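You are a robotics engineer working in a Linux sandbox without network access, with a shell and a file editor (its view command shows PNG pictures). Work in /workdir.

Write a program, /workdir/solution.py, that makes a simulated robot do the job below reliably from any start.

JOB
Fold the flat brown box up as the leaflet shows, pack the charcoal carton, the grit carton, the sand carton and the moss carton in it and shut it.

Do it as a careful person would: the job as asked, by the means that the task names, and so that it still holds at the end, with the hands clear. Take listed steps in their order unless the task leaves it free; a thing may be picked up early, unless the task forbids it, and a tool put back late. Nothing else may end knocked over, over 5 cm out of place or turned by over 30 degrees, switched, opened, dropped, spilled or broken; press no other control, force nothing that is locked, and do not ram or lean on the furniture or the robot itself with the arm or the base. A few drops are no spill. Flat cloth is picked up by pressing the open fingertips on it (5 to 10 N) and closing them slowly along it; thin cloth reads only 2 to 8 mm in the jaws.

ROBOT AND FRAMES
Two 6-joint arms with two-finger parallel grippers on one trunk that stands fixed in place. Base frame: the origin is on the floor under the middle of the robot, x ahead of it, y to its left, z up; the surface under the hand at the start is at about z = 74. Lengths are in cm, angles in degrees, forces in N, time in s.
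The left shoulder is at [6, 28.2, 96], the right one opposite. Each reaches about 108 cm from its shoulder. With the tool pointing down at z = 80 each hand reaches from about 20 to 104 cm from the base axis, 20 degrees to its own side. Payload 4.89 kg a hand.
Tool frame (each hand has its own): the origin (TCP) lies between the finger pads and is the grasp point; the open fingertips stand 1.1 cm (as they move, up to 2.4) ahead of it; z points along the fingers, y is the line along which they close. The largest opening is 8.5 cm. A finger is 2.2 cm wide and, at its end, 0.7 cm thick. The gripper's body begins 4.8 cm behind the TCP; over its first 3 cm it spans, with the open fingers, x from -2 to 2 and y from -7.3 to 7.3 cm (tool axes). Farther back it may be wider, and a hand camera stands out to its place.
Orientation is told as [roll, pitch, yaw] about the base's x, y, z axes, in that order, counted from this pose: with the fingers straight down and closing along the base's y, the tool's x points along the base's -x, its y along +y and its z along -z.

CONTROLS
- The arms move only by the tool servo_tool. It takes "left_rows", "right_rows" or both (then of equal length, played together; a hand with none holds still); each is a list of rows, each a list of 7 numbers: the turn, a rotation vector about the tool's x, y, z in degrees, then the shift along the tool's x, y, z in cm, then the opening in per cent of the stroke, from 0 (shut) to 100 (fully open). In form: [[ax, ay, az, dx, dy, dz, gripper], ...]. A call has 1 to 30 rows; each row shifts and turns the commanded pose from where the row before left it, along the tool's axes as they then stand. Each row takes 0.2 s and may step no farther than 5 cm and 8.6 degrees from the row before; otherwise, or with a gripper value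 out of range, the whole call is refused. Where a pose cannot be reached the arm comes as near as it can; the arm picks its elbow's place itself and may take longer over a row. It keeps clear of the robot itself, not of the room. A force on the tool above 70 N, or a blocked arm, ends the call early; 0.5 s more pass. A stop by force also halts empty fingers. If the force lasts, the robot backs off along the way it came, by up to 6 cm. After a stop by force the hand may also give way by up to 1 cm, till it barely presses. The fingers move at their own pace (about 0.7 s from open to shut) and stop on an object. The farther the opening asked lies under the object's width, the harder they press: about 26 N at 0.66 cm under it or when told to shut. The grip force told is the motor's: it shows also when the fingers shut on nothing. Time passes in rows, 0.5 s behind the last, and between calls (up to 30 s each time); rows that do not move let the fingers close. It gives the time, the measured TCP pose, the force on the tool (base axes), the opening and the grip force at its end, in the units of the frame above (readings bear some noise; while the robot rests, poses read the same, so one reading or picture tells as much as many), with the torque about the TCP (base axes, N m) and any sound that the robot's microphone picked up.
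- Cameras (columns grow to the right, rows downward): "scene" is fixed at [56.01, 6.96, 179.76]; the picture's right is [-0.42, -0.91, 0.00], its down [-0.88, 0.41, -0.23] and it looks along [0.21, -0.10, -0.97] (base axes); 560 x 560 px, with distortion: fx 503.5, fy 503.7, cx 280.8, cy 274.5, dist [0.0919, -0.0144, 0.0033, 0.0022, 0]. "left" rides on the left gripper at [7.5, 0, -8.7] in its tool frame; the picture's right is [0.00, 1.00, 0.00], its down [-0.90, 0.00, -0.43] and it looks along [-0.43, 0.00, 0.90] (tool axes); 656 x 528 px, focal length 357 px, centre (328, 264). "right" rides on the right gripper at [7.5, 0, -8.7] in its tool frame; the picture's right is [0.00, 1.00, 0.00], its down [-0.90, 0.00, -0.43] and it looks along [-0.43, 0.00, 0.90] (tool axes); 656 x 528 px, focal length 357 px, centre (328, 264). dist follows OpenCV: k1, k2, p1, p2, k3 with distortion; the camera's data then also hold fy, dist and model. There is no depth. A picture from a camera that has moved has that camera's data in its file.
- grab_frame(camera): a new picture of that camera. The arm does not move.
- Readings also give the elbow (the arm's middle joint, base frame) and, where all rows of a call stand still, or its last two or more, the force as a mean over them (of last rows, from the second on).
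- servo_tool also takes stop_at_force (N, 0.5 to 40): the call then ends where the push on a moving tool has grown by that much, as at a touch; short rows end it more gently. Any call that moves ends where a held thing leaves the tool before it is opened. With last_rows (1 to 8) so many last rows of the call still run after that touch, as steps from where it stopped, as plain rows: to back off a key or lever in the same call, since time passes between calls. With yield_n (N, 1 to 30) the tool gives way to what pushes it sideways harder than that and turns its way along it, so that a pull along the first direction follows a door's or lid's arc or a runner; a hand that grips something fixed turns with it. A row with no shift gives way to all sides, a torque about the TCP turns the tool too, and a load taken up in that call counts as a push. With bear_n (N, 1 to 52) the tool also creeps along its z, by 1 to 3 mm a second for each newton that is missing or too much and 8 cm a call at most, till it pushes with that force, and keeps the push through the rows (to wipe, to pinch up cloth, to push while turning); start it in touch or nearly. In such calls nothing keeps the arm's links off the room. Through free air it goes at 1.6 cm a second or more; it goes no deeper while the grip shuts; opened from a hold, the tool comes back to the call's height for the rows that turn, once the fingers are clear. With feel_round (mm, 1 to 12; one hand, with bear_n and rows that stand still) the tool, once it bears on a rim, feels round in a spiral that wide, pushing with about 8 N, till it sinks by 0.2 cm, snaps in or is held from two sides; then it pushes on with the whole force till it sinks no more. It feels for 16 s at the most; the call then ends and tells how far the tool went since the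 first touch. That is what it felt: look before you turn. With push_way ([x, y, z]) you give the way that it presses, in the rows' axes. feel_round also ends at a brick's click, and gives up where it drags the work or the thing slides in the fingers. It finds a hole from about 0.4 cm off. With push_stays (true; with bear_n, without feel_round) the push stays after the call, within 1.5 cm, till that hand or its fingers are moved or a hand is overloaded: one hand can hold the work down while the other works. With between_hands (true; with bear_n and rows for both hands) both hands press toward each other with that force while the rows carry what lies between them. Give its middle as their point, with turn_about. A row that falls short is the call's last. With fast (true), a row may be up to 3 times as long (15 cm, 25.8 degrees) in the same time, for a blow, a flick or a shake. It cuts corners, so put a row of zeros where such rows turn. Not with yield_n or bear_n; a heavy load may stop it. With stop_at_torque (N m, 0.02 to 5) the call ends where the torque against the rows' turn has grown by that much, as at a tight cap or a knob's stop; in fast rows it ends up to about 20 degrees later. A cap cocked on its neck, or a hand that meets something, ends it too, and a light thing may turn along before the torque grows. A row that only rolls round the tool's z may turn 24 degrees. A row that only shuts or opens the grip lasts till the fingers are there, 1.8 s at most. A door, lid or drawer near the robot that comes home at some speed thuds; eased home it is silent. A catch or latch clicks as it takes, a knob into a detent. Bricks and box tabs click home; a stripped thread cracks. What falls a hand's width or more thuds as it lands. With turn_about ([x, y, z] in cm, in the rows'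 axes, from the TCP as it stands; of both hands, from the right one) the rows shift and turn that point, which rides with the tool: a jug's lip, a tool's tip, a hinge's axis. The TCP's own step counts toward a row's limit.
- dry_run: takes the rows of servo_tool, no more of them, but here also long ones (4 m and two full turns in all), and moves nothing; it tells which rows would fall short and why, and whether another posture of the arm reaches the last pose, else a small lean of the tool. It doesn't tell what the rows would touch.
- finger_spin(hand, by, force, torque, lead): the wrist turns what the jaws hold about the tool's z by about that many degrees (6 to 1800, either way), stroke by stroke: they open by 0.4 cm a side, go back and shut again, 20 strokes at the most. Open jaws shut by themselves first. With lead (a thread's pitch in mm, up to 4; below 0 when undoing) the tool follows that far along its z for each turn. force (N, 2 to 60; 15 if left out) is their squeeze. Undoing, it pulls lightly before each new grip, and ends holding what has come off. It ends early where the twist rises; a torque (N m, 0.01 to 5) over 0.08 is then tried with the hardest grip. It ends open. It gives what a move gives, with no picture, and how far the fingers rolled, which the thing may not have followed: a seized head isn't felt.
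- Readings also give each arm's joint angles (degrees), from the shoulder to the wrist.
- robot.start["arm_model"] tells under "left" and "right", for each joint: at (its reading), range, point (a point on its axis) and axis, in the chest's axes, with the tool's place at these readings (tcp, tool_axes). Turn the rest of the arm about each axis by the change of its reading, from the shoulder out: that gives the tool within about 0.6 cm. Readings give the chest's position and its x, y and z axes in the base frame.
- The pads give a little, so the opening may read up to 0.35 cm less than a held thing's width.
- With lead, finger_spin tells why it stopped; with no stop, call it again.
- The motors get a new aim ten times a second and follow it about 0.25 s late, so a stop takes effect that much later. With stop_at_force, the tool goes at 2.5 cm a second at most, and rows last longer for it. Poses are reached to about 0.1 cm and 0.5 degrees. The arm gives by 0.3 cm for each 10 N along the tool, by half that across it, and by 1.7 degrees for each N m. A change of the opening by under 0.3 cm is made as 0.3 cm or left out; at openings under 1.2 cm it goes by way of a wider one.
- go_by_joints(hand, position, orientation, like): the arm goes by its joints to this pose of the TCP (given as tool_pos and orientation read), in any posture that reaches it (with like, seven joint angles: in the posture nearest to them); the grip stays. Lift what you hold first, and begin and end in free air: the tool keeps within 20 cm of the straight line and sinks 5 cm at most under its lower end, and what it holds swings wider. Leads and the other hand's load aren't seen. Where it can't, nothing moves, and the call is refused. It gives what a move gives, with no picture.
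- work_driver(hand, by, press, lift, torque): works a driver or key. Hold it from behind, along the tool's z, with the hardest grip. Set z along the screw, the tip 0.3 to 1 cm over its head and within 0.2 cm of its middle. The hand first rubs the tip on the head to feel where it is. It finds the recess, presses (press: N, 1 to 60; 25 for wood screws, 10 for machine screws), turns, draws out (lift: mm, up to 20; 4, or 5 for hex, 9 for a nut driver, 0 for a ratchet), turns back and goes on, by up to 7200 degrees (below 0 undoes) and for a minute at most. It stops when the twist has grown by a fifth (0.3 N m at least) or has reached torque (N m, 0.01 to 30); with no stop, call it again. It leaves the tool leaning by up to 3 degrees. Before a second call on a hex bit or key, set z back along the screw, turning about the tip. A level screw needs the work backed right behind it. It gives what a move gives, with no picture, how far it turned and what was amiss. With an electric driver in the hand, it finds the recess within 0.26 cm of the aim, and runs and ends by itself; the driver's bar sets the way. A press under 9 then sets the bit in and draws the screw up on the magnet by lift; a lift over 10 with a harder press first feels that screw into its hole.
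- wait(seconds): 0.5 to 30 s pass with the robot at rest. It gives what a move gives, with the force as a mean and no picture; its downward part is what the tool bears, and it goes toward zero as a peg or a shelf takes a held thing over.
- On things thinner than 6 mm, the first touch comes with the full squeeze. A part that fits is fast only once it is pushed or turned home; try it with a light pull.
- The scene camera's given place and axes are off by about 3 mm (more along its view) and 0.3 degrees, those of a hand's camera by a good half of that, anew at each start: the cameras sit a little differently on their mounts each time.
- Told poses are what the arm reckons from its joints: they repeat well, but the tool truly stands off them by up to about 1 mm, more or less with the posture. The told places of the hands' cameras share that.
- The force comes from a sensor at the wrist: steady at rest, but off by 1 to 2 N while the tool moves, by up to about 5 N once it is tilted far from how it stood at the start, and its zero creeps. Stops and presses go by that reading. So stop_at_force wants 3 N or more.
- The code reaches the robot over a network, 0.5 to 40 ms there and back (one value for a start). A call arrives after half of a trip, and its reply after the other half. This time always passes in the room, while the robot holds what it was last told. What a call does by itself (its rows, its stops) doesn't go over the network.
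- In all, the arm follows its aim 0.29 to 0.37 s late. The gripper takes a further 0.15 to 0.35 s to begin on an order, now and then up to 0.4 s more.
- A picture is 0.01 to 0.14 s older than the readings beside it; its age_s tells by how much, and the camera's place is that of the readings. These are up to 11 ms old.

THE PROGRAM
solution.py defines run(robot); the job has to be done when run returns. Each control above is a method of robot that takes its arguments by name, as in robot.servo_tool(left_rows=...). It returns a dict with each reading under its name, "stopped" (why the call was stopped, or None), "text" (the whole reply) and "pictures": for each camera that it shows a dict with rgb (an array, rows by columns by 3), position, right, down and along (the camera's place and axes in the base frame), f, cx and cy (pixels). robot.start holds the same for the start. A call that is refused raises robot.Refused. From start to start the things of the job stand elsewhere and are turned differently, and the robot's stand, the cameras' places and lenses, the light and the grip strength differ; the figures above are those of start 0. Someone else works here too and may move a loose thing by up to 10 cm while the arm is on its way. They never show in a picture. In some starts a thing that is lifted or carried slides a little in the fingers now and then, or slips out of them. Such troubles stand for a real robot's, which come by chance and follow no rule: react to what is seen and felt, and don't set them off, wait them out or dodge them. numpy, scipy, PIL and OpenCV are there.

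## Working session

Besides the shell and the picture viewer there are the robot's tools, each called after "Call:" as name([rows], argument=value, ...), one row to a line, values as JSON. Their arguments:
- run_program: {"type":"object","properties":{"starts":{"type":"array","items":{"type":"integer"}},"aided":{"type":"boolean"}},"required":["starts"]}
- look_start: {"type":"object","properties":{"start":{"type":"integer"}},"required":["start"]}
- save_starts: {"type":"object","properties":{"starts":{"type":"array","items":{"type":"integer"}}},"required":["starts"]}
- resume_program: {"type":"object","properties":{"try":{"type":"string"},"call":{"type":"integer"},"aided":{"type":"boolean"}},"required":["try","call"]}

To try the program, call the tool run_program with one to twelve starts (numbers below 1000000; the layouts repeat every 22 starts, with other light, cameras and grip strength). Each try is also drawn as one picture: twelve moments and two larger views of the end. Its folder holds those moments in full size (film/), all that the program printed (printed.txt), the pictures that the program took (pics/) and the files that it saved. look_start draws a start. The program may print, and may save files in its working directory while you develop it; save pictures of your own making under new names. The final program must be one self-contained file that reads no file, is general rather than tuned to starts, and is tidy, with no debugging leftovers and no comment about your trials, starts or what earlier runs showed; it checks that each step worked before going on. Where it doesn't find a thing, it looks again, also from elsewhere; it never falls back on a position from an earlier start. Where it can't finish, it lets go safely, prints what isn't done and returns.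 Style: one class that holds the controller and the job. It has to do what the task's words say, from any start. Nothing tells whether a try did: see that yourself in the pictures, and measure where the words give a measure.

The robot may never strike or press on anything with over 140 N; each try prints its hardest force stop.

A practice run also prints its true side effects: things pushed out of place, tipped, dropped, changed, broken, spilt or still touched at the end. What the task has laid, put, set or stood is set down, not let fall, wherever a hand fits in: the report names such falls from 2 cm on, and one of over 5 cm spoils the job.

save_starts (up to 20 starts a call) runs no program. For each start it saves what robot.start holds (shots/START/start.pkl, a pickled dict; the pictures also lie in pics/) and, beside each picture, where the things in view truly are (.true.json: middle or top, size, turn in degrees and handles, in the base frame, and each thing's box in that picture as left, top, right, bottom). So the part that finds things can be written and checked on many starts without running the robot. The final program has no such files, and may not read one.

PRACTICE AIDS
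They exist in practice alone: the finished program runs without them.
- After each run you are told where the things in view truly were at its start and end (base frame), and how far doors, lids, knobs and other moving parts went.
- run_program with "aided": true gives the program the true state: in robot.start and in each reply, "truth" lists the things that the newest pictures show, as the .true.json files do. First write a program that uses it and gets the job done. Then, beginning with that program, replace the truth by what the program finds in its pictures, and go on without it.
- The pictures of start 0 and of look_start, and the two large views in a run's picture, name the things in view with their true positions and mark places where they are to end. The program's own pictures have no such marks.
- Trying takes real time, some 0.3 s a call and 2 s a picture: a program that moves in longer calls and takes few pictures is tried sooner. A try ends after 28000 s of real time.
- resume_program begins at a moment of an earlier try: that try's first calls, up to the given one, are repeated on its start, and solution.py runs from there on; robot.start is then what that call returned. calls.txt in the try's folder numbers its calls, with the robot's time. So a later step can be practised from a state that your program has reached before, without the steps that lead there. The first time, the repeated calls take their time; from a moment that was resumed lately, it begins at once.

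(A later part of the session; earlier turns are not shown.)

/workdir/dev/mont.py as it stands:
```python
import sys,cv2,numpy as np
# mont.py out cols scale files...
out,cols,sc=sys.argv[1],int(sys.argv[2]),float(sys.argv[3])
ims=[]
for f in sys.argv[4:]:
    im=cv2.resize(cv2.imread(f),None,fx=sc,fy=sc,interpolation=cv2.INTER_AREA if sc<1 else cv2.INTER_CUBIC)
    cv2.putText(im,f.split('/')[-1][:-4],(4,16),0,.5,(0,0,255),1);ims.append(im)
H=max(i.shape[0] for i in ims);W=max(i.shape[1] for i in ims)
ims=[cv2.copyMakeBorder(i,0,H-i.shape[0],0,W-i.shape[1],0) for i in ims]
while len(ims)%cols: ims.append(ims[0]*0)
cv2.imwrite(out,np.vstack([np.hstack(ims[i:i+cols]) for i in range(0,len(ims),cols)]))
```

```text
truly, at the start (base frame, cm): flat brown box middle [81.4, -26.2, 74.2], turned 167.0 degrees; charcoal carton middle [81.9, 3.0, 75.0], turned 33.0 degrees; flat brown box inside top [81.4, -26.4, 74.3], turned 167.0 degrees; grit carton middle [77.8, 25.5, 75.0], turned -109.0 degrees; sand carton middle [86.7, 18.2, 75.0], turned -117.0 degrees; moss carton middle [69.3, 4.1, 75.0], turned 73.0 degrees; flat brown box right side middle [70.4, -23.6, 74.2], turned to -0.0 degrees (shut 90.0, open 0.0); flat brown box right back ear middle [67.8, -34.6, 74.2], turned to -0.0 degrees (shut 90.0, open 0.0); flat brown box back wall middle [78.8, -37.2, 74.2], turned to -0.1 degrees (shut 90.0, open 0.0); flat brown box right front ear middle [73.0, -12.7, 74.2], turned to 0.0 degrees (shut 90.0, open 0.0); flat brown box right lid wing middle [66.2, -45.7, 74.1], turned to -0.0 degrees (shut 90.0, open 0.0); finial middle [68.2, 33.4, 75.4], turned -90.0 degrees; flat brown box front wall middle [84.0, -15.2, 74.2], turned to 0.0 degrees (shut 90.0, open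 0.0); flat brown box lid middle [76.3, -47.7, 74.1], turned to 0.1 degrees (shut 90.0, open 0.0); finial middle [72.8, 33.4, 75.4], turned -90.0 degrees; corner post middle [81.8, 36.5, 81.9], turned -90.0 degrees
truly, at the end (base frame, cm): flat brown box middle [70.1, -13.8, 74.1], turned -176.0 degrees; flat brown box lid middle [70.1, -14.6, 79.6], turned to 91.6 degrees (shut 90.0, open 0.0); flat brown box wall top middle [69.6, -5.5, 79.5], turned to 90.3 degrees (shut 90.0, open 0.0); flat brown box right lid wing middle [61.9, -14.7, 77.5], turned to 89.9 degrees (shut 90.0, open 0.0); flat brown box right side middle [61.5, -14.4, 76.8], turned to 90.1 degrees (shut 90.0, open 0.0); flat brown box lid flap middle [69.6, -6.3, 77.5], turned to 88.0 degrees (shut 90.0, open 0.0); flat brown box back wall middle [70.6, -22.6, 76.8], turned to 87.6 degrees (shut 90.0, open 0.0); flat brown box right back ear middle [64.9, -22.5, 76.8], turned to 89.5 degrees (shut 90.0, open 0.0); flat brown box left lid wing middle [78.3, -13.7, 77.5], turned to 90.8 degrees (shut 90.0, open 0.0); flat brown box inner wall middle [69.6, -5.9, 76.8], turned to 88.9 degrees (shut 90.0, open 0.0); flat brown box front wall middle [69.5, -5.2, 76.8], turned to 89.5 degrees (shut 90.0, open 0.0); flat brown box right front ear middle [63.9, -5.9, 76.8], turned to 89.6 degrees (shut 90.0, open 0.0); flat brown box left side middle [78.7, -13.3, 76.8], turned to 90.1 degrees (shut 90.0, open 0.0); leaflet middle [108.3, -13.0, 87.3], turned -81.0 degrees
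truly, parts that move: flat brown box right side turns from 90 (shut) to 0 (open) degrees: -0 at the start, -0.3 to 161.1 on the way, 90.1 at the end; flat brown box right back ear turns from 90 (shut) to 0 (open) degrees: -0 at the start, -78.7 to 167.4 on the way, 89.5 at the end; flat brown box back wall turns from 90 (shut) to 0 (open) degrees: -0.1 at the start, -0.6 to 90.9 on the way, 87.6 at the end; flat brown box right front ear turns from 90 (shut) to 0 (open) degrees: 0 at the start, -78.8 to 165.7 on the way, 89.6 at the end; flat brown box right lid wing turns from 90 (shut) to 0 (open) degrees: -0 at the start, -0 to 167.6 on the way, 89.9 at the end; flat brown box front wall turns from 90 (shut) to 0 (open) degrees: 0 at the start, -0.1 to 90.5 on the way, 89.5 at the end; flat brown box lid turns from 90 (shut) to 0 (open) degrees: 0.1 at the start, -2.1 to 92 on the way, 91.6 at the end; flat brown box left back ear turns from 90 (shut) to 0 (open) degrees: -0 at the start, -78.8 to 166.4 on the way, 89.5 at the end
The box is folded, packed and shut.

start 3304: the program ran to its end; ended at 482 s after 231 calls; force stops 0; side effects: none; picture: runs/122_start3304/film.png
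truly, at the start (base frame, cm): flat brown box middle [82.4, -21.9, 74.2], turned -160.0 degrees; charcoal carton middle [79.7, 8.8, 75.0], turned -121.0 degrees; flat brown box inside top [82.5, -22.0, 74.3], turned -160.0 degrees; grit carton middle [90.8, 4.3, 75.0], turned -106.0 degrees; sand carton middle [90.4, 20.4, 75.0], turned -145.0 degrees; moss carton middle [99.8, 6.5, 75.0], turned 72.0 degrees; flat brown box right front ear middle [68.0, -15.1, 74.2], turned to 0.0 degrees (shut 90.0, open 0.0); flat brown box right side middle [71.8, -25.7, 74.2], turned to -0.0 degrees (shut 90.0, open 0.0); flat brown box right back ear middle [75.6, -36.3, 74.2], turned to -0.0 degrees (shut 90.0, open 0.0); flat brown box front wall middle [78.6, -11.2, 74.2], turned to 0.0 degrees (shut 90.0, open 0.0); flat brown box wall top middle [77.6, -8.4, 74.2], turned to -0.0 degrees (shut 90.0, open 0.0); flat brown box inner wall middle [76.6, -5.6, 74.2], turned to 0.0 degrees (shut 90.0, open 0.0); finial middle [73.2, 28.4, 75.4], turned -90.0 degrees; finial middle [73.2, 33.0, 75.4], turned -90.0 degrees; flat brown box back wall middle [86.2, -32.6, 74.2], turned to -0.1 degrees (shut 90.0, open 0.0); finial middle [77.8, 28.4, 75.4], turned -90.0 degrees
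truly, at the end (base frame, cm): flat brown box middle [75.0, -8.8, 74.1], turned -180.0 degrees; flat brown box lid middle [75.0, -9.6, 79.7], turned to 90.8 degrees (shut 90.0, open 0.0); flat brown box wall top middle [75.0, -0.5, 79.5], turned to 88.9 degrees (shut 90.0, open 0.0); flat brown box right lid wing middle [66.8, -9.2, 77.6], turned to 89.9 degrees (shut 90.0, open 0.0); flat brown box lid flap middle [75.0, -1.3, 77.7], turned to 88.7 degrees (shut 90.0, open 0.0); flat brown box right side middle [66.3, -8.9, 76.8], turned to 89.6 degrees (shut 90.0, open 0.0); flat brown box back wall middle [75.1, -17.6, 76.8], turned to 87.5 degrees (shut 90.0, open 0.0); flat brown box right back ear middle [69.3, -17.2, 76.8], turned to 89.5 degrees (shut 90.0, open 0.0); flat brown box left lid wing middle [83.1, -9.1, 77.6], turned to 91.5 degrees (shut 90.0, open 0.0); flat brown box inner wall middle [75.0, -0.9, 76.9], turned to 90.3 degrees (shut 90.0, open 0.0); flat brown box front wall middle [75.0, -0.2, 76.8], turned to 89.5 degrees (shut 90.0, open 0.0); flat brown box right front ear middle [69.2, -0.5, 76.8], turned to 89.6 degrees (shut 90.0, open 0.0); flat brown box left side middle [83.7, -8.8, 76.8], turned to 89.4 degrees (shut 90.0, open 0.0)
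truly, parts that move: flat brown box right front ear turns from 90 (shut) to 0 (open) degrees: 0 at the start, -78.6 to 165.5 on the way, 89.6 at the end; flat brown box right side turns from 90 (shut) to 0 (open) degrees: -0 at the start, -0.7 to 161 on the way, 89.6 at the end; flat brown box right back ear turns from 90 (shut) to 0 (open) degrees: -0 at the start, -78.6 to 165.2 on the way, 89.5 at the end; flat brown box front wall turns from 90 (shut) to 0 (open) degrees: 0 at the start, 0 to 90.7 on the way, 89.5 at the end; flat brown box wall top turns from 90 (shut) to 0 (open) degrees: -0 at the start, -0 to 97.2 on the way, 88.9 at the end; flat brown box inner wall turns from 90 (shut) to 0 (open) degrees: 0 at the start, 0 to 109.7 on the way, 90.3 at the end; flat brown box back wall turns from 90 (shut) to 0 (open) degrees: -0.1 at the start, -0.6 to 90.8 on the way, 87.5 at the end; flat brown box right lid wing turns from 90 (shut) to 0 (open) degrees: -0 at the start, -0 to 167.6 on the way, 89.9 at the end
The box is folded, packed and shut.

start 3305: the program ran to its end; ended at 505 s after 241 calls; force stops 0; side effects: none; picture: runs/122_start3305/film.png
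truly, at the start (base frame, cm): flat brown box middle [79.3, -21.8, 74.1], turned 166.0 degrees; charcoal carton middle [70.5, 16.5, 75.0], turned 89.0 degrees; flat brown box inside top [79.2, -22.0, 74.3], turned 166.0 degrees; grit carton middle [64.4, -5.0, 75.0], turned -106.0 degrees; sand carton middle [87.1, 12.6, 75.0], turned -29.0 degrees; moss carton middle [76.8, 4.1, 75.0], turned 129.0 degrees; flat brown box right lid wing middle [64.0, -41.3, 74.1], turned to 0.0 degrees (shut 90.0, open 0.0); flat brown box lid middle [74.1, -43.3, 74.1], turned to 0.0 degrees (shut 90.0, open 0.0); flat brown box right back ear middle [65.6, -30.1, 74.1], turned to 0.0 degrees (shut 90.0, open 0.0); flat brown box back wall middle [76.6, -32.8, 74.1], turned to -0.0 degrees (shut 90.0, open 0.0); flat brown box lid flap middle [71.7, -53.4, 74.1], turned to 0.0 degrees (shut 90.0, open 0.0); flat brown box left lid wing middle [84.0, -46.1, 74.1], turned to 0.0 degrees (shut 90.0, open 0.0); finial middle [68.2, 23.4, 75.4], turned -90.0 degrees; flat brown box left back ear middle [87.6, -35.4, 74.1], turned to 0.0 degrees (shut 90.0, open 0.0); flat brown box right side middle [68.3, -19.2, 74.1], turned to -0.0 degrees (shut 90.0, open 0.0); finial middle [68.2, 28.0, 75.4], turned -90.0 degrees
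truly, at the end (base frame, cm): flat brown box middle [70.2, -13.0, 74.1], turned -177.0 degrees; flat brown box lid middle [70.2, -13.7, 79.6], turned to 91.3 degrees (shut 90.0, open 0.0); flat brown box wall top middle [69.7, -4.6, 79.5], turned to 90.3 degrees (shut 90.0, open 0.0); flat brown box right lid wing middle [62.0, -13.8, 77.6], turned to 90.2 degrees (shut 90.0, open 0.0); flat brown box right side middle [61.5, -13.5, 76.8], turned to 90.0 degrees (shut 90.0, open 0.0); flat brown box lid flap middle [69.8, -5.5, 77.6], turned to 88.3 degrees (shut 90.0, open 0.0); flat brown box back wall middle [70.7, -21.7, 76.8], turned to 87.5 degrees (shut 90.0, open 0.0); flat brown box right back ear middle [64.9, -21.6, 76.8], turned to 89.5 degrees (shut 90.0, open 0.0); flat brown box left lid wing middle [78.3, -12.9, 77.6], turned to 91.7 degrees (shut 90.0, open 0.0); flat brown box inner wall middle [69.7, -5.0, 76.8], turned to 89.0 degrees (shut 90.0, open 0.0); flat brown box front wall middle [69.7, -4.3, 76.8], turned to 89.5 degrees (shut 90.0, open 0.0); flat brown box right front ear middle [64.0, -5.0, 76.8], turned to 89.6 degrees (shut 90.0, open 0.0); flat brown box left side middle [78.8, -12.5, 76.8], turned to 89.9 degrees (shut 90.0, open 0.0); leaflet middle [111.6, -29.3, 87.3], turned -80.0 degrees; finial middle [68.2, 23.4, 75.4], turned -90.0 degrees; finial middle [72.8, 23.4, 75.4], turned -90.0 degrees
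truly, parts that move: flat brown box right lid wing turns from 90 (shut) to 0 (open) degrees: 0 at the start, 0 to 168.3 on the way, 90.2 at the end; flat brown box lid turns from 90 (shut) to 0 (open) degrees: 0 at the start, -2 to 91.9 on the way, 91.3 at the end; flat brown box right back ear turns from 90 (shut) to 0 (open) degrees: 0 at the start, -78.9 to 164.5 on the way, 89.5 at the end; flat brown box back wall turns from 90 (shut) to 0 (open) degrees: -0 at the start, -0.9 to 90.5 on the way, 87.5 at the end; flat brown box lid flap turns from 90 (shut) to 0 (open) degrees: 0 at the start, 0 to 155 on the way, 88.3 at the end; flat brown box left lid wing turns from 90 (shut) to 0 (open) degrees: 0 at the start, 0 to 170.8 on the way, 91.7 at the end; flat brown box left back ear turns from 90 (shut) to 0 (open) degrees: 0 at the start, -78.8 to 167.3 on the way, 88.7 at the end; flat brown box right side turns from 90 (shut) to 0 (open) degrees: -0 at the start, -0.2 to 161.3 on the way, 90 at the end
The box is folded, packed and shut.

start 3306: the program ran to its end; ended at 482 s after 229 calls; force stops 0; side effects: none; picture: runs/122_start3306/film.png
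truly, at the start (base frame, cm): flat brown box middle [77.9, -4.4, 74.1], turned -151.0 degrees; charcoal carton middle [78.3, 20.2, 75.0], turned -8.0 degrees; flat brown box inside top [78.0, -4.5, 74.3], turned -151.0 degrees; grit carton middle [87.6, 17.5, 75.0], turned 172.0 degrees; sand carton middle [81.6, 28.9, 75.0], turned -57.0 degrees; moss carton middle [98.3, 20.8, 75.0], turned -51.0 degrees; finial middle [68.2, 38.4, 75.4], turned -90.0 degrees; finial middle [68.2, 43.0, 75.4], turned -90.0 degrees; finial middle [72.8, 38.4, 75.4], turned -90.0 degrees; flat brown box right side middle [68.1, -9.9, 74.1], turned to -0.0 degrees (shut 90.0, open 0.0); flat brown box right back ear middle [73.5, -19.7, 74.1], turned to 0.0 degrees (shut 90.0, open 0.0); flat brown box inner wall middle [69.6, 10.7, 74.1], turned to -0.0 degrees (shut 90.0, open 0.0); finial middle [72.8, 43.0, 75.4], turned -90.0 degrees; flat brown box wall top middle [71.0, 8.1, 74.1], turned to -0.0 degrees (shut 90.0, open 0.0); flat brown box right front ear middle [62.6, 0.0, 74.1], turned to -0.0 degrees (shut 90.0, open 0.0); corner post middle [81.8, 41.5, 81.9], turned -90.0 degrees
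truly, at the end (base frame, cm): flat brown box middle [69.8, 2.8, 74.1], turned 180.0 degrees; flat brown box lid middle [69.8, 2.1, 79.6], turned to 91.4 degrees (shut 90.0, open 0.0); flat brown box wall top middle [69.8, 11.1, 79.5], turned to 85.7 degrees (shut 90.0, open 0.0); flat brown box right lid wing middle [61.6, 2.4, 77.5], turned to 90.2 degrees (shut 90.0, open 0.0); flat brown box right side middle [61.1, 2.8, 76.8], turned to 89.9 degrees (shut 90.0, open 0.0); flat brown box lid flap middle [69.8, 10.3, 77.5], turned to 88.2 degrees (shut 90.0, open 0.0); flat brown box back wall middle [69.8, -6.0, 76.8], turned to 87.5 degrees (shut 90.0, open 0.0); flat brown box right back ear middle [64.0, -5.6, 76.8], turned to 89.5 degrees (shut 90.0, open 0.0); flat brown box left lid wing middle [77.9, 2.4, 77.5], turned to 91.3 degrees (shut 90.0, open 0.0); flat brown box inner wall middle [69.8, 10.7, 76.9], turned to 93.5 degrees (shut 90.0, open 0.0); flat brown box front wall middle [69.8, 11.5, 76.8], turned to 89.5 degrees (shut 90.0, open 0.0); flat brown box right front ear middle [64.1, 11.1, 76.8], turned to 89.6 degrees (shut 90.0, open 0.0); flat brown box left side middle [78.4, 2.8, 76.8], turned to 89.9 degrees (shut 90.0, open 0.0); leaflet middle [112.7, -17.2, 87.3], turned -74.0 degrees; corner post middle [81.8, 41.5, 81.9], turned -90.0 degrees
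truly, parts that move: flat brown box right side turns from 90 (shut) to 0 (open) degrees: -0 at the start, -0.6 to 161.1 on the way, 89.9 at the end; flat brown box right back ear turns from 90 (shut) to 0 (open) degrees: 0 at the start, -78.7 to 164.6 on the way, 89.5 at the end; flat brown box inner wall turns from 90 (shut) to 0 (open) degrees: -0 at the start, -0 to 109.8 on the way, 93.5 at the end; flat brown box wall top turns from 90 (shut) to 0 (open) degrees: -0 at the start, -0 to 97.2 on the way, 85.7 at the end; flat brown box right front ear turns from 90 (shut) to 0 (open) degrees: -0 at the start, -43.8 to 164.5 on the way, 89.6 at the end; flat brown box front wall turns from 90 (shut) to 0 (open) degrees: -0 at the start, -0 to 90.7 on the way, 89.5 at the end; flat brown box left front ear turns from 90 (shut) to 0 (open) degrees: -0 at the start, -78.5 to 166.9 on the way, 89.6 at the end; flat brown box right lid wing turns from 90 (shut) to 0 (open) degrees: 0 at the start, -0.1 to 168.4 on the way, 90.2 at the end
The box is folded, packed and shut.

start 3307: the program ran to its end; ended at 530 s after 254 calls; force stops 0; side effects: none; picture: runs/122_start3307/film.png
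truly, at the start (base frame, cm): flat brown box middle [83.4, -17.4, 74.1], turned -164.0 degrees; charcoal carton middle [73.6, 8.0, 75.0], turned -117.0 degrees; flat brown box inside top [83.4, -17.5, 74.3], turned -164.0 degrees; grit carton middle [87.6, 18.1, 75.0], turned -14.0 degrees; sand carton middle [93.6, 7.9, 75.0], turned 78.0 degrees; moss carton middle [72.9, 20.7, 75.0], turned 161.0 degrees; flat brown box right side middle [72.5, -20.4, 74.1], turned to -0.0 degrees (shut 90.0, open 0.0); flat brown box right front ear middle [69.5, -9.5, 74.1], turned to -0.0 degrees (shut 90.0, open 0.0); flat brown box right back ear middle [75.5, -31.2, 74.1], turned to 0.0 degrees (shut 90.0, open 0.0); flat brown box front wall middle [80.4, -6.4, 74.1], turned to -0.0 degrees (shut 90.0, open 0.0); flat brown box wall top middle [79.6, -3.6, 74.1], turned to -0.0 degrees (shut 90.0, open 0.0); flat brown box back wall middle [86.4, -28.3, 74.1], turned to -0.0 degrees (shut 90.0, open 0.0); flat brown box inner wall middle [78.8, -0.7, 74.1], turned to -0.0 degrees (shut 90.0, open 0.0); flat brown box right lid wing middle [79.5, -41.7, 74.1], turned to 0.0 degrees (shut 90.0, open 0.0); finial middle [73.2, 28.4, 75.4], turned -90.0 degrees; flat brown box left side middle [94.3, -14.3, 74.1], turned to -0.0 degrees (shut 90.0, open 0.0)
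truly, at the end (base frame, cm): flat brown box middle [74.4, -9.2, 74.1], turned -180.0 degrees; flat brown box lid middle [74.4, -9.9, 79.6], turned to 91.4 degrees (shut 90.0, open 0.0); flat brown box wall top middle [74.4, -0.8, 79.4], turned to 90.6 degrees (shut 90.0, open 0.0); flat brown box right lid wing middle [66.2, -9.6, 77.5], turned to 89.6 degrees (shut 90.0, open 0.0); flat brown box right side middle [65.7, -9.2, 76.8], turned to 89.8 degrees (shut 90.0, open 0.0); flat brown box lid flap middle [74.4, -1.7, 77.5], turned to 88.2 degrees (shut 90.0, open 0.0); flat brown box back wall middle [74.5, -17.9, 76.8], turned to 87.5 degrees (shut 90.0, open 0.0); flat brown box right back ear middle [68.7, -17.6, 76.8], turned to 89.5 degrees (shut 90.0, open 0.0); flat brown box left lid wing middle [82.6, -9.5, 77.5], turned to 90.5 degrees (shut 90.0, open 0.0); flat brown box inner wall middle [74.4, -1.2, 76.8], turned to 88.6 degrees (shut 90.0, open 0.0); flat brown box front wall middle [74.3, -0.5, 76.8], turned to 89.5 degrees (shut 90.0, open 0.0); flat brown box right front ear middle [68.6, -0.9, 76.8], turned to 89.6 degrees (shut 90.0, open 0.0); flat brown box left side middle [83.1, -9.1, 76.8], turned to 90.1 degrees (shut 90.0, open 0.0); finial middle [73.2, 28.4, 75.4], turned -90.0 degrees; finial middle [77.8, 28.4, 75.4], turned -90.0 degrees; leaflet middle [118.0, -30.7, 87.3], turned -88.0 degrees
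truly, parts that move: flat brown box right side turns from 90 (shut) to 0 (open) degrees: -0 at the start, -1.3 to 161.2 on the way, 89.8 at the end; flat brown box right front ear turns from 90 (shut) to 0 (open) degrees: -0 at the start, -78.9 to 164.7 on the way, 89.6 at the end; flat brown box right back ear turns from 90 (shut) to 0 (open) degrees: 0 at the start, -78.9 to 164.3 on the way, 89.5 at the end; flat brown box front wall turns from 90 (shut) to 0 (open) degrees: -0 at the start, -0 to 90.5 on the way, 89.5 at the end; flat brown box wall top turns from 90 (shut) to 0 (open) degrees: -0 at the start, -0 to 98.3 on the way, 90.6 at the end; flat brown box back wall turns from 90 (shut) to 0 (open) degrees: -0 at the start, -0.5 to 90.8 on the way, 87.5 at the end; flat brown box inner wall turns from 90 (shut) to 0 (open) degrees: -0 at the start, -0 to 99.3 on the way, 88.6 at the end; flat brown box right lid wing turns from 90 (shut) to 0 (open) degrees: 0 at the start, -0.1 to 166.8 on the way, 89.6 at the end
The box is folded, packed and shut.

start 3308: the program ran to its end; ended at 457 s after 216 calls; force stops 0; side effects: none; picture: runs/122_start3308/film.png
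truly, at the start (base frame, cm): flat brown box middle [75.6, -1.2, 74.1], turned -162.0 degrees; charcoal carton middle [71.0, 27.0, 75.0], turned 168.0 degrees; flat brown box inside top [75.7, -1.4, 74.3], turned -162.0 degrees; grit carton middle [85.0, 31.0, 75.0], turned -104.0 degrees; sand carton middle [101.7, 23.0, 75.0], turned -171.0 degrees; moss carton middle [91.0, 17.3, 75.0], turned 6.0 degrees; finial middle [68.2, 48.0, 75.4], turned -90.0 degrees; finial middle [68.2, 43.4, 75.4], turned -90.0 degrees; finial middle [72.8, 48.0, 75.4], turned -90.0 degrees; finial middle [72.8, 43.4, 75.4], turned -90.0 degrees; corner post middle [81.8, 46.5, 81.9], turned -90.0 degrees; flat brown box right side middle [64.9, -4.8, 74.1], turned to -0.0 degrees (shut 90.0, open 0.0); flat brown box right back ear middle [68.4, -15.5, 74.1], turned to 0.0 degrees (shut 90.0, open 0.0); corner post middle [86.4, 46.5, 81.9], turned -90.0 degrees; flat brown box right front ear middle [61.4, 5.9, 74.1], turned to -0.0 degrees (shut 90.0, open 0.0); top frame middle [72.2, 62.2, 74.5], turned -90.0 degrees
truly, at the end (base frame, cm): flat brown box middle [69.9, 6.1, 74.1], turned -179.0 degrees; flat brown box lid middle [69.9, 5.3, 79.6], turned to 91.3 degrees (shut 90.0, open 0.0); flat brown box wall top middle [69.7, 14.4, 79.5], turned to 90.2 degrees (shut 90.0, open 0.0); flat brown box right lid wing middle [61.7, 5.6, 77.6], turned to 90.3 degrees (shut 90.0, open 0.0); flat brown box right side middle [61.2, 5.9, 76.8], turned to 89.7 degrees (shut 90.0, open 0.0); flat brown box lid flap middle [69.7, 13.6, 77.6], turned to 88.3 degrees (shut 90.0, open 0.0); flat brown box back wall middle [70.0, -2.7, 76.8], turned to 87.5 degrees (shut 90.0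, open 0.0); flat brown box right back ear middle [64.3, -2.4, 76.8], turned to 89.5 degrees (shut 90.0, open 0.0); flat brown box left lid wing middle [78.0, 5.8, 77.6], turned to 91.4 degrees (shut 90.0, open 0.0); flat brown box inner wall middle [69.7, 14.0, 76.8], turned to 89.1 degrees (shut 90.0, open 0.0); flat brown box front wall middle [69.7, 14.7, 76.8], turned to 89.5 degrees (shut 90.0, open 0.0); flat brown box right front ear middle [64.0, 14.3, 76.8], turned to 89.6 degrees (shut 90.0, open 0.0); flat brown box left side middle [78.5, 6.2, 76.8], turned to 89.7 degrees (shut 90.0, open 0.0); finial middle [68.2, 43.4, 75.4], turned -90.0 degrees; finial middle [72.8, 43.4, 75.4], turned -90.0 degrees; leaflet middle [111.4, -4.0, 87.3], turned -92.0 degrees
truly, parts that move: flat brown box right side turns from 90 (shut) to 0 (open) degrees: -0 at the start, -0.8 to 161 on the way, 89.7 at the end; flat brown box right back ear turns from 90 (shut) to 0 (open) degrees: 0 at the start, -78.5 to 166.5 on the way, 89.5 at the end; flat brown box right front ear turns from 90 (shut) to 0 (open) degrees: -0 at the start, -78.5 to 167 on the way, 89.6 at the end; flat brown box front wall turns from 90 (shut) to 0 (open) degrees: -0 at the start, -0 to 90.7 on the way, 89.5 at the end; flat brown box wall top turns from 90 (shut) to 0 (open) degrees: -0 at the start, -0 to 97.3 on the way, 90.2 at the end; flat brown box inner wall turns from 90 (shut) to 0 (open) degrees: -0 at the start, -0 to 108.9 on the way, 89.1 at the end; flat brown box left front ear turns from 90 (shut) to 0 (open) degrees: -0 at the start, -78.8 to 165.6 on the way, 89.6 at the end; flat brown box right lid wing turns from 90 (shut) to 0 (open) degrees: 0 at the start, -0.2 to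 168.9 on the way, 90.3 at the end
The box is folded, packed and shut.

start 3309: the program ran to its end; ended at 494 s after 231 calls; force stops 0; side effects: none; picture: runs/122_start3309/film.png
truly, at the start (base frame, cm): flat brown box middle [82.4, -18.9, 74.2], turned 178.0 degrees; charcoal carton middle [65.5, 31.4, 75.0], turned 60.0 degrees; flat brown box inside top [82.4, -19.1, 74.3], turned 178.0 degrees; grit carton middle [74.0, 20.6, 75.0], turned 60.0 degrees; sand carton middle [67.1, 1.4, 75.0], turned 22.0 degrees; moss carton middle [82.6, 22.4, 75.0], turned -56.0 degrees; flat brown box right back ear middle [70.7, -29.7, 74.2], turned to -0.0 degrees (shut 90.0, open 0.0); flat brown box right side middle [71.1, -18.5, 74.2], turned to -0.0 degrees (shut 90.0, open 0.0); flat brown box back wall middle [82.0, -30.2, 74.2], turned to -0.1 degrees (shut 90.0, open 0.0); flat brown box right lid wing middle [71.4, -41.0, 74.1], turned to -0.0 degrees (shut 90.0, open 0.0); flat brown box right front ear middle [71.5, -7.3, 74.2], turned to 0.0 degrees (shut 90.0, open 0.0); flat brown box lid middle [81.6, -41.0, 74.1], turned to 0.1 degrees (shut 90.0, open 0.0); flat brown box front wall middle [82.8, -7.6, 74.2], turned to 0.0 degrees (shut 90.0, open 0.0); finial middle [68.2, 38.4, 75.4], turned -90.0 degrees; flat brown box wall top middle [82.9, -4.6, 74.2], turned to -0.0 degrees (shut 90.0, open 0.0); finial middle [68.2, 43.0, 75.4], turned -90.0 degrees
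truly, at the end (base frame, cm): flat brown box middle [69.5, -13.4, 74.1], turned -176.0 degrees; flat brown box lid middle [69.5, -14.1, 79.6], turned to 91.5 degrees (shut 90.0, open 0.0); flat brown box wall top middle [68.9, -5.1, 79.4], turned to 90.9 degrees (shut 90.0, open 0.0); flat brown box right lid wing middle [61.3, -14.3, 77.5], turned to 89.0 degrees (shut 90.0, open 0.0); flat brown box right side middle [60.9, -14.0, 76.8], turned to 90.2 degrees (shut 90.0, open 0.0); flat brown box lid flap middle [69.0, -5.9, 77.5], turned to 88.1 degrees (shut 90.0, open 0.0); flat brown box back wall middle [70.1, -22.1, 76.8], turned to 87.5 degrees (shut 90.0, open 0.0); flat brown box right back ear middle [64.4, -22.1, 76.8], turned to 89.6 degrees (shut 90.0, open 0.0); flat brown box left lid wing middle [77.7, -13.2, 77.5], turned to 90.7 degrees (shut 90.0, open 0.0); flat brown box inner wall middle [68.9, -5.4, 76.8], turned to 88.3 degrees (shut 90.0, open 0.0); flat brown box front wall middle [68.9, -4.7, 76.8], turned to 89.5 degrees (shut 90.0, open 0.0); flat brown box right front ear middle [63.2, -5.5, 76.8], turned to 89.6 degrees (shut 90.0, open 0.0); flat brown box left side middle [78.1, -12.8, 76.8], turned to 90.2 degrees (shut 90.0, open 0.0)
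truly, parts that move: flat brown box right back ear turns from 90 (shut) to 0 (open) degrees: -0 at the start, -78.8 to 166.8 on the way, 89.6 at the end; flat brown box right side turns from 90 (shut) to 0 (open) degrees: -0 at the start, -0.2 to 161.2 on the way, 90.2 at the end; flat brown box back wall turns from 90 (shut) to 0 (open) degrees: -0.1 at the start, -0.6 to 90.8 on the way, 87.5 at the end; flat brown box right lid wing turns from 90 (shut) to 0 (open) degrees: -0 at the start, -0 to 165.9 on the way, 89 at the end; flat brown box right front ear turns from 90 (shut) to 0 (open) degrees: 0 at the start, -78.9 to 164.9 on the way, 89.6 at the end; flat brown box lid turns from 90 (shut) to 0 (open) degrees: 0.1 at the start, -1.9 to 91.9 on the way, 91.5 at the end; flat brown box front wall turns from 90 (shut) to 0 (open) degrees: 0 at the start, 0 to 90.6 on the way, 89.5 at the end; flat brown box wall top turns from 90 (shut) to 0 (open) degrees: -0 at the start, -0 to 97.8 on the way, 90.9 at the end
The box is folded, packed and shut.

start 3310: the program ran to its end; ended at 480 s after 225 calls; force stops 0; side effects: none; picture: runs/122_start3310/film.png
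truly, at the start (base frame, cm): flat brown box middle [80.1, -17.9, 74.2], turned 179.0 degrees; charcoal carton middle [80.5, 20.7, 75.0], turned -110.0 degrees; flat brown box inside top [80.1, -18.1, 74.3], turned 179.0 degrees; grit carton middle [78.0, 6.9, 75.0], turned 168.0 degrees; sand carton middle [65.0, 9.1, 75.0], turned -124.0 degrees; moss carton middle [99.7, 16.5, 75.0], turned -89.0 degrees; corner post middle [81.8, 36.5, 81.9], turned -90.0 degrees; finial middle [68.2, 33.4, 75.4], turned -90.0 degrees; finial middle [72.8, 33.4, 75.4], turned -90.0 degrees; finial middle [68.2, 38.0, 75.4], turned -90.0 degrees; finial middle [72.8, 38.0, 75.4], turned -90.0 degrees; corner post middle [86.4, 36.5, 81.9], turned -90.0 degrees; corner post middle [91.0, 36.5, 81.9], turned -90.0 degrees; flat brown box right side middle [68.8, -17.8, 74.2], turned to -0.0 degrees (shut 90.0, open 0.0); flat brown box right back ear middle [68.7, -29.0, 74.2], turned to -0.0 degrees (shut 90.0, open 0.0); post holder middle [88.7, 36.5, 75.1], turned -90.0 degrees
truly, at the end (base frame, cm): flat brown box middle [70.2, -11.3, 74.1], turned -180.0 degrees; flat brown box lid middle [70.2, -12.0, 79.5], turned to 91.7 degrees (shut 90.0, open 0.0); flat brown box wall top middle [70.2, -2.9, 79.5], turned to 90.4 degrees (shut 90.0, open 0.0); flat brown box right lid wing middle [62.0, -11.7, 77.5], turned to 89.1 degrees (shut 90.0, open 0.0); flat brown box right side middle [61.6, -11.3, 76.8], turned to 90.2 degrees (shut 90.0, open 0.0); flat brown box lid flap middle [70.2, -3.8, 77.4], turned to 87.9 degrees (shut 90.0, open 0.0); flat brown box back wall middle [70.2, -20.1, 76.8], turned to 87.6 degrees (shut 90.0, open 0.0); flat brown box right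 back ear middle [64.5, -19.6, 76.8], turned to 89.5 degrees (shut 90.0, open 0.0); flat brown box left lid wing middle [78.4, -11.6, 77.5], turned to 90.5 degrees (shut 90.0, open 0.0); flat brown box inner wall middle [70.2, -3.3, 76.8], turned to 88.9 degrees (shut 90.0, open 0.0); flat brown box front wall middle [70.2, -2.6, 76.8], turned to 89.5 degrees (shut 90.0, open 0.0); flat brown box right front ear middle [64.5, -3.0, 76.8], turned to 89.6 degrees (shut 90.0, open 0.0); flat brown box left side middle [78.8, -11.3, 76.8], turned to 90.2 degrees (shut 90.0, open 0.0); leaflet middle [104.9, -13.8, 87.3], turned -87.0 degrees
truly, parts that move: flat brown box right side turns from 90 (shut) to 0 (open) degrees: -0 at the start, -0.7 to 161 on the way, 90.2 at the end; flat brown box right back ear turns from 90 (shut) to 0 (open) degrees: -0 at the start, -78.6 to 166.9 on the way, 89.5 at the end; flat brown box right lid wing turns from 90 (shut) to 0 (open) degrees: -0 at the start, -0.1 to 165.8 on the way, 89.1 at the end; flat brown box lid turns from 90 (shut) to 0 (open) degrees: 0.1 at the start, -1.7 to 92 on the way, 91.7 at the end; flat brown box back wall turns from 90 (shut) to 0 (open) degrees: -0.1 at the start, -0.3 to 90.6 on the way, 87.6 at the end; flat brown box inner wall turns from 90 (shut) to 0 (open) degrees: 0 at the start, -0.7 to 99.2 on the way, 88.9 at the end; flat brown box wall top turns from 90 (shut) to 0 (open) degrees: -0 at the start, -0 to 98.1 on the way, 90.4 at the end; flat brown box lid flap turns from 90 (shut) to 0 (open) degrees: -0 at the start, -0 to 151.5 on the way, 87.9 at the end
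The box is folded, packed and shut.
```

```bash
cd /workdir/dev; cmp final_v5.py ../solution.py && echo same; ls -d ../runs/122_*; python3 mont.py a.png 4 0.5 $(for d in ../runs/122_*; do ls $d/pics/*_left.png | tail -3 | head -1; done); python3 mont.py b.png 4 0.5 $(for d in ../runs/122_*; do ls $d/pics/*_left.png | tail -2 | head -1; done)
```

```text
same
../runs/122_start3300
../runs/122_start3301
../runs/122_start3302
../runs/122_start3303
../runs/122_start3304
../runs/122_start3305
../runs/122_start3306
../runs/122_start3307
../runs/122_start3308
../runs/122_start3309
../runs/122_start3310
```

View /workdir/dev/a.png

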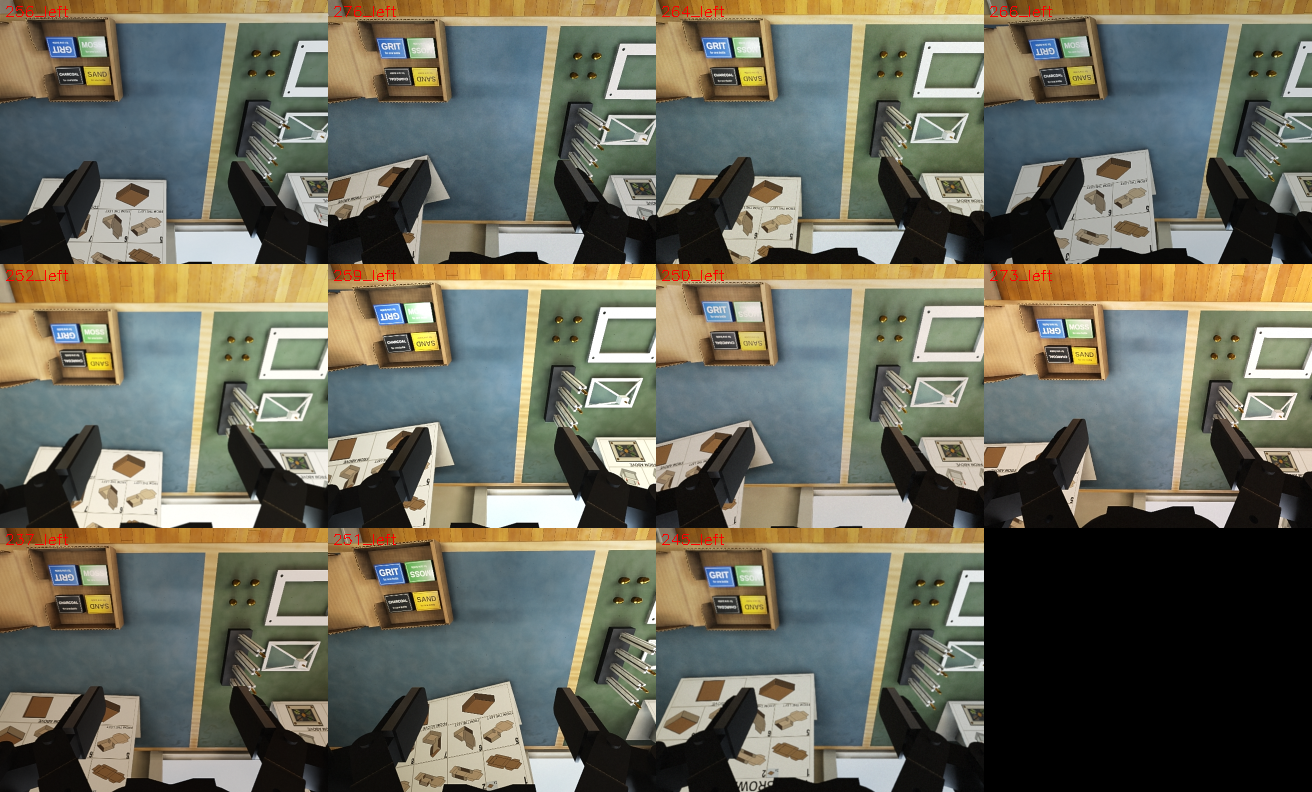

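View /workdir/dev/b.png

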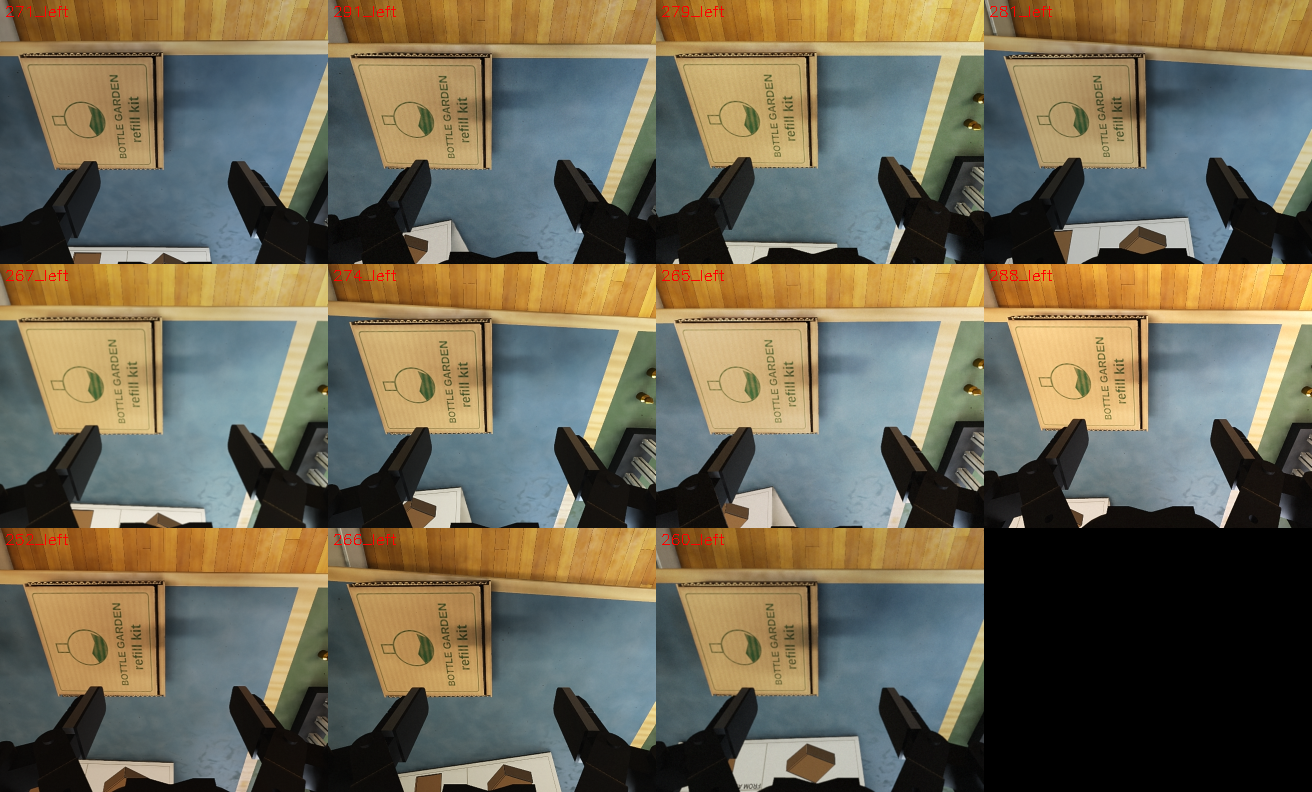

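```bash
cd /workdir/dev; cat seq.py | head -40; for d in ../runs/122_*; do echo $d $(wc -l < $d/calls.txt) $(cat $d/printed.txt | tr '\n' '|'); done; sed -n 150,260p ../runs/122_start3301/calls.txt | cut -c1-100
```

```text
import glob,cv2,numpy as np,sys,json
I=[]
for r in sys.argv[1:]:
    L=[f for f in sorted(glob.glob(r+'/pics/*_left.png')) if json.load(open(f[:-3]+'json'))['position'][2]>120]
    for f in L:
        im=cv2.resize(cv2.imread(f)[:440,:520],(260,220),interpolation=cv2.INTER_AREA)
        cv2.putText(im,r[-4:]+' '+f[-12:-9],(120,212),0,.7,(0,0,255),2);I.append(im)
    while len(I)%6: I.append(0*I[0])
cv2.imwrite('a.png',np.vstack([np.hstack(I[i:i+6]) for i in range(0,len(I),6)]))
../runs/122_start3300 235 The box is folded, packed and shut.|
../runs/122_start3301 254 The box is folded, packed and shut.|
../runs/122_start3302 244 The box is folded, packed and shut.|
../runs/122_start3303 248 The box is folded, packed and shut.|
../runs/122_start3304 231 The box is folded, packed and shut.|
../runs/122_start3305 241 The box is folded, packed and shut.|
../runs/122_start3306 229 The box is folded, packed and shut.|
../runs/122_start3307 254 The box is folded, packed and shut.|
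../runs/122_start3308 216 The box is folded, packed and shut.|
../runs/122_start3309 231 The box is folded, packed and shut.|
../runs/122_start3310 225 The box is folded, packed and shut.|
150 335.5 s servo_tool
151 335.5 s grab_frame
152 336.8 s servo_tool
153 338.4 s servo_tool
154 340.1 s servo_tool
155 344.9 s servo_tool
156 348.7 s servo_tool
157 351.1 s servo_tool
158 352.1 s servo_tool
159 355.8 s servo_tool
160 355.8 s grab_frame
161 355.9 s grab_frame
162 356.1 s grab_frame
163 361.9 s servo_tool
164 361.9 s grab_frame
165 363.1 s servo_tool
166 364.8 s servo_tool
167 366.4 s servo_tool
168 367.8 s servo_tool
169 369.2 s servo_tool
170 370.3 s servo_tool
171 372.9 s servo_tool
172 373.0 s grab_frame
173 373.1 s grab_frame
174 373.2 s grab_frame
175 377.6 s servo_tool
176 377.6 s grab_frame
177 379.1 s servo_tool
178 381.6 s servo_tool
179 384.5 s servo_tool
180 386.6 s servo_tool
181 388.0 s servo_tool
182 389.1 s servo_tool
183 391.8 s servo_tool
184 391.8 s grab_frame
185 391.9 s grab_frame
186 392.0 s grab_frame
187 396.4 s servo_tool
188 396.5 s grab_frame
189 397.6 s servo_tool
190 399.3 s servo_tool
191 400.7 s servo_tool
192 404.0 s servo_tool
193 407.9 s servo_tool
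194 409.4 s servo_tool
195 410.5 s servo_tool
196 414.1 s servo_tool
197 414.2 s grab_frame
198 414.2 s grab_frame
199 414.3 s grab_frame
200 419.1 s servo_tool
201 419.1 s grab_frame
202 420.4 s servo_tool
203 422.1 s servo_tool
204 423.7 s servo_tool
205 427.6 s servo_tool
206 431.5 s servo_tool
207 433.0 s servo_tool
208 434.1 s servo_tool
209 437.7 s servo_tool
210 437.8 s grab_frame
211 437.9 s grab_frame
212 438.0 s grab_frame
213 442.6 s servo_tool
214 446.2 s servo_tool
215 446.3 s grab_frame
216 447.5 s servo_tool
217 449.1 s servo_tool
218 451.4 s servo_tool
219 454.3 s servo_tool
220 456.4 s servo_tool
221 457.8 s servo_tool
222 458.9 s servo_tool
223 462.0 s servo_tool
224 464.0 s servo_tool
225 464.1 s grab_frame
226 464.2 s grab_frame
227 464.3 s grab_frame
228 471.0 s servo_tool
229 471.1 s grab_frame
230 472.2 s servo_tool
231 473.9 s servo_tool
232 475.6 s servo_tool
233 479.2 s servo_tool
234 483.2 s servo_tool
235 484.7 s servo_tool
236 485.7 s servo_tool
237 489.4 s servo_tool
238 489.4 s grab_frame
239 489.6 s grab_frame
240 489.7 s grab_frame
241 496.3 s servo_tool
242 500.8 s servo_tool
243 505.3 s servo_tool
244 507.7 s servo_tool
245 509.0 s servo_tool
246 510.1 s servo_tool
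247 516.7 s servo_tool
248 517.6 s servo_tool
249 519.3 s servo_tool
250 521.2 s servo_tool
251 525.8 s servo_tool
252 525.9 s grab_frame
253 528.6 s servo_tool
254 528.6 s grab_frame
```

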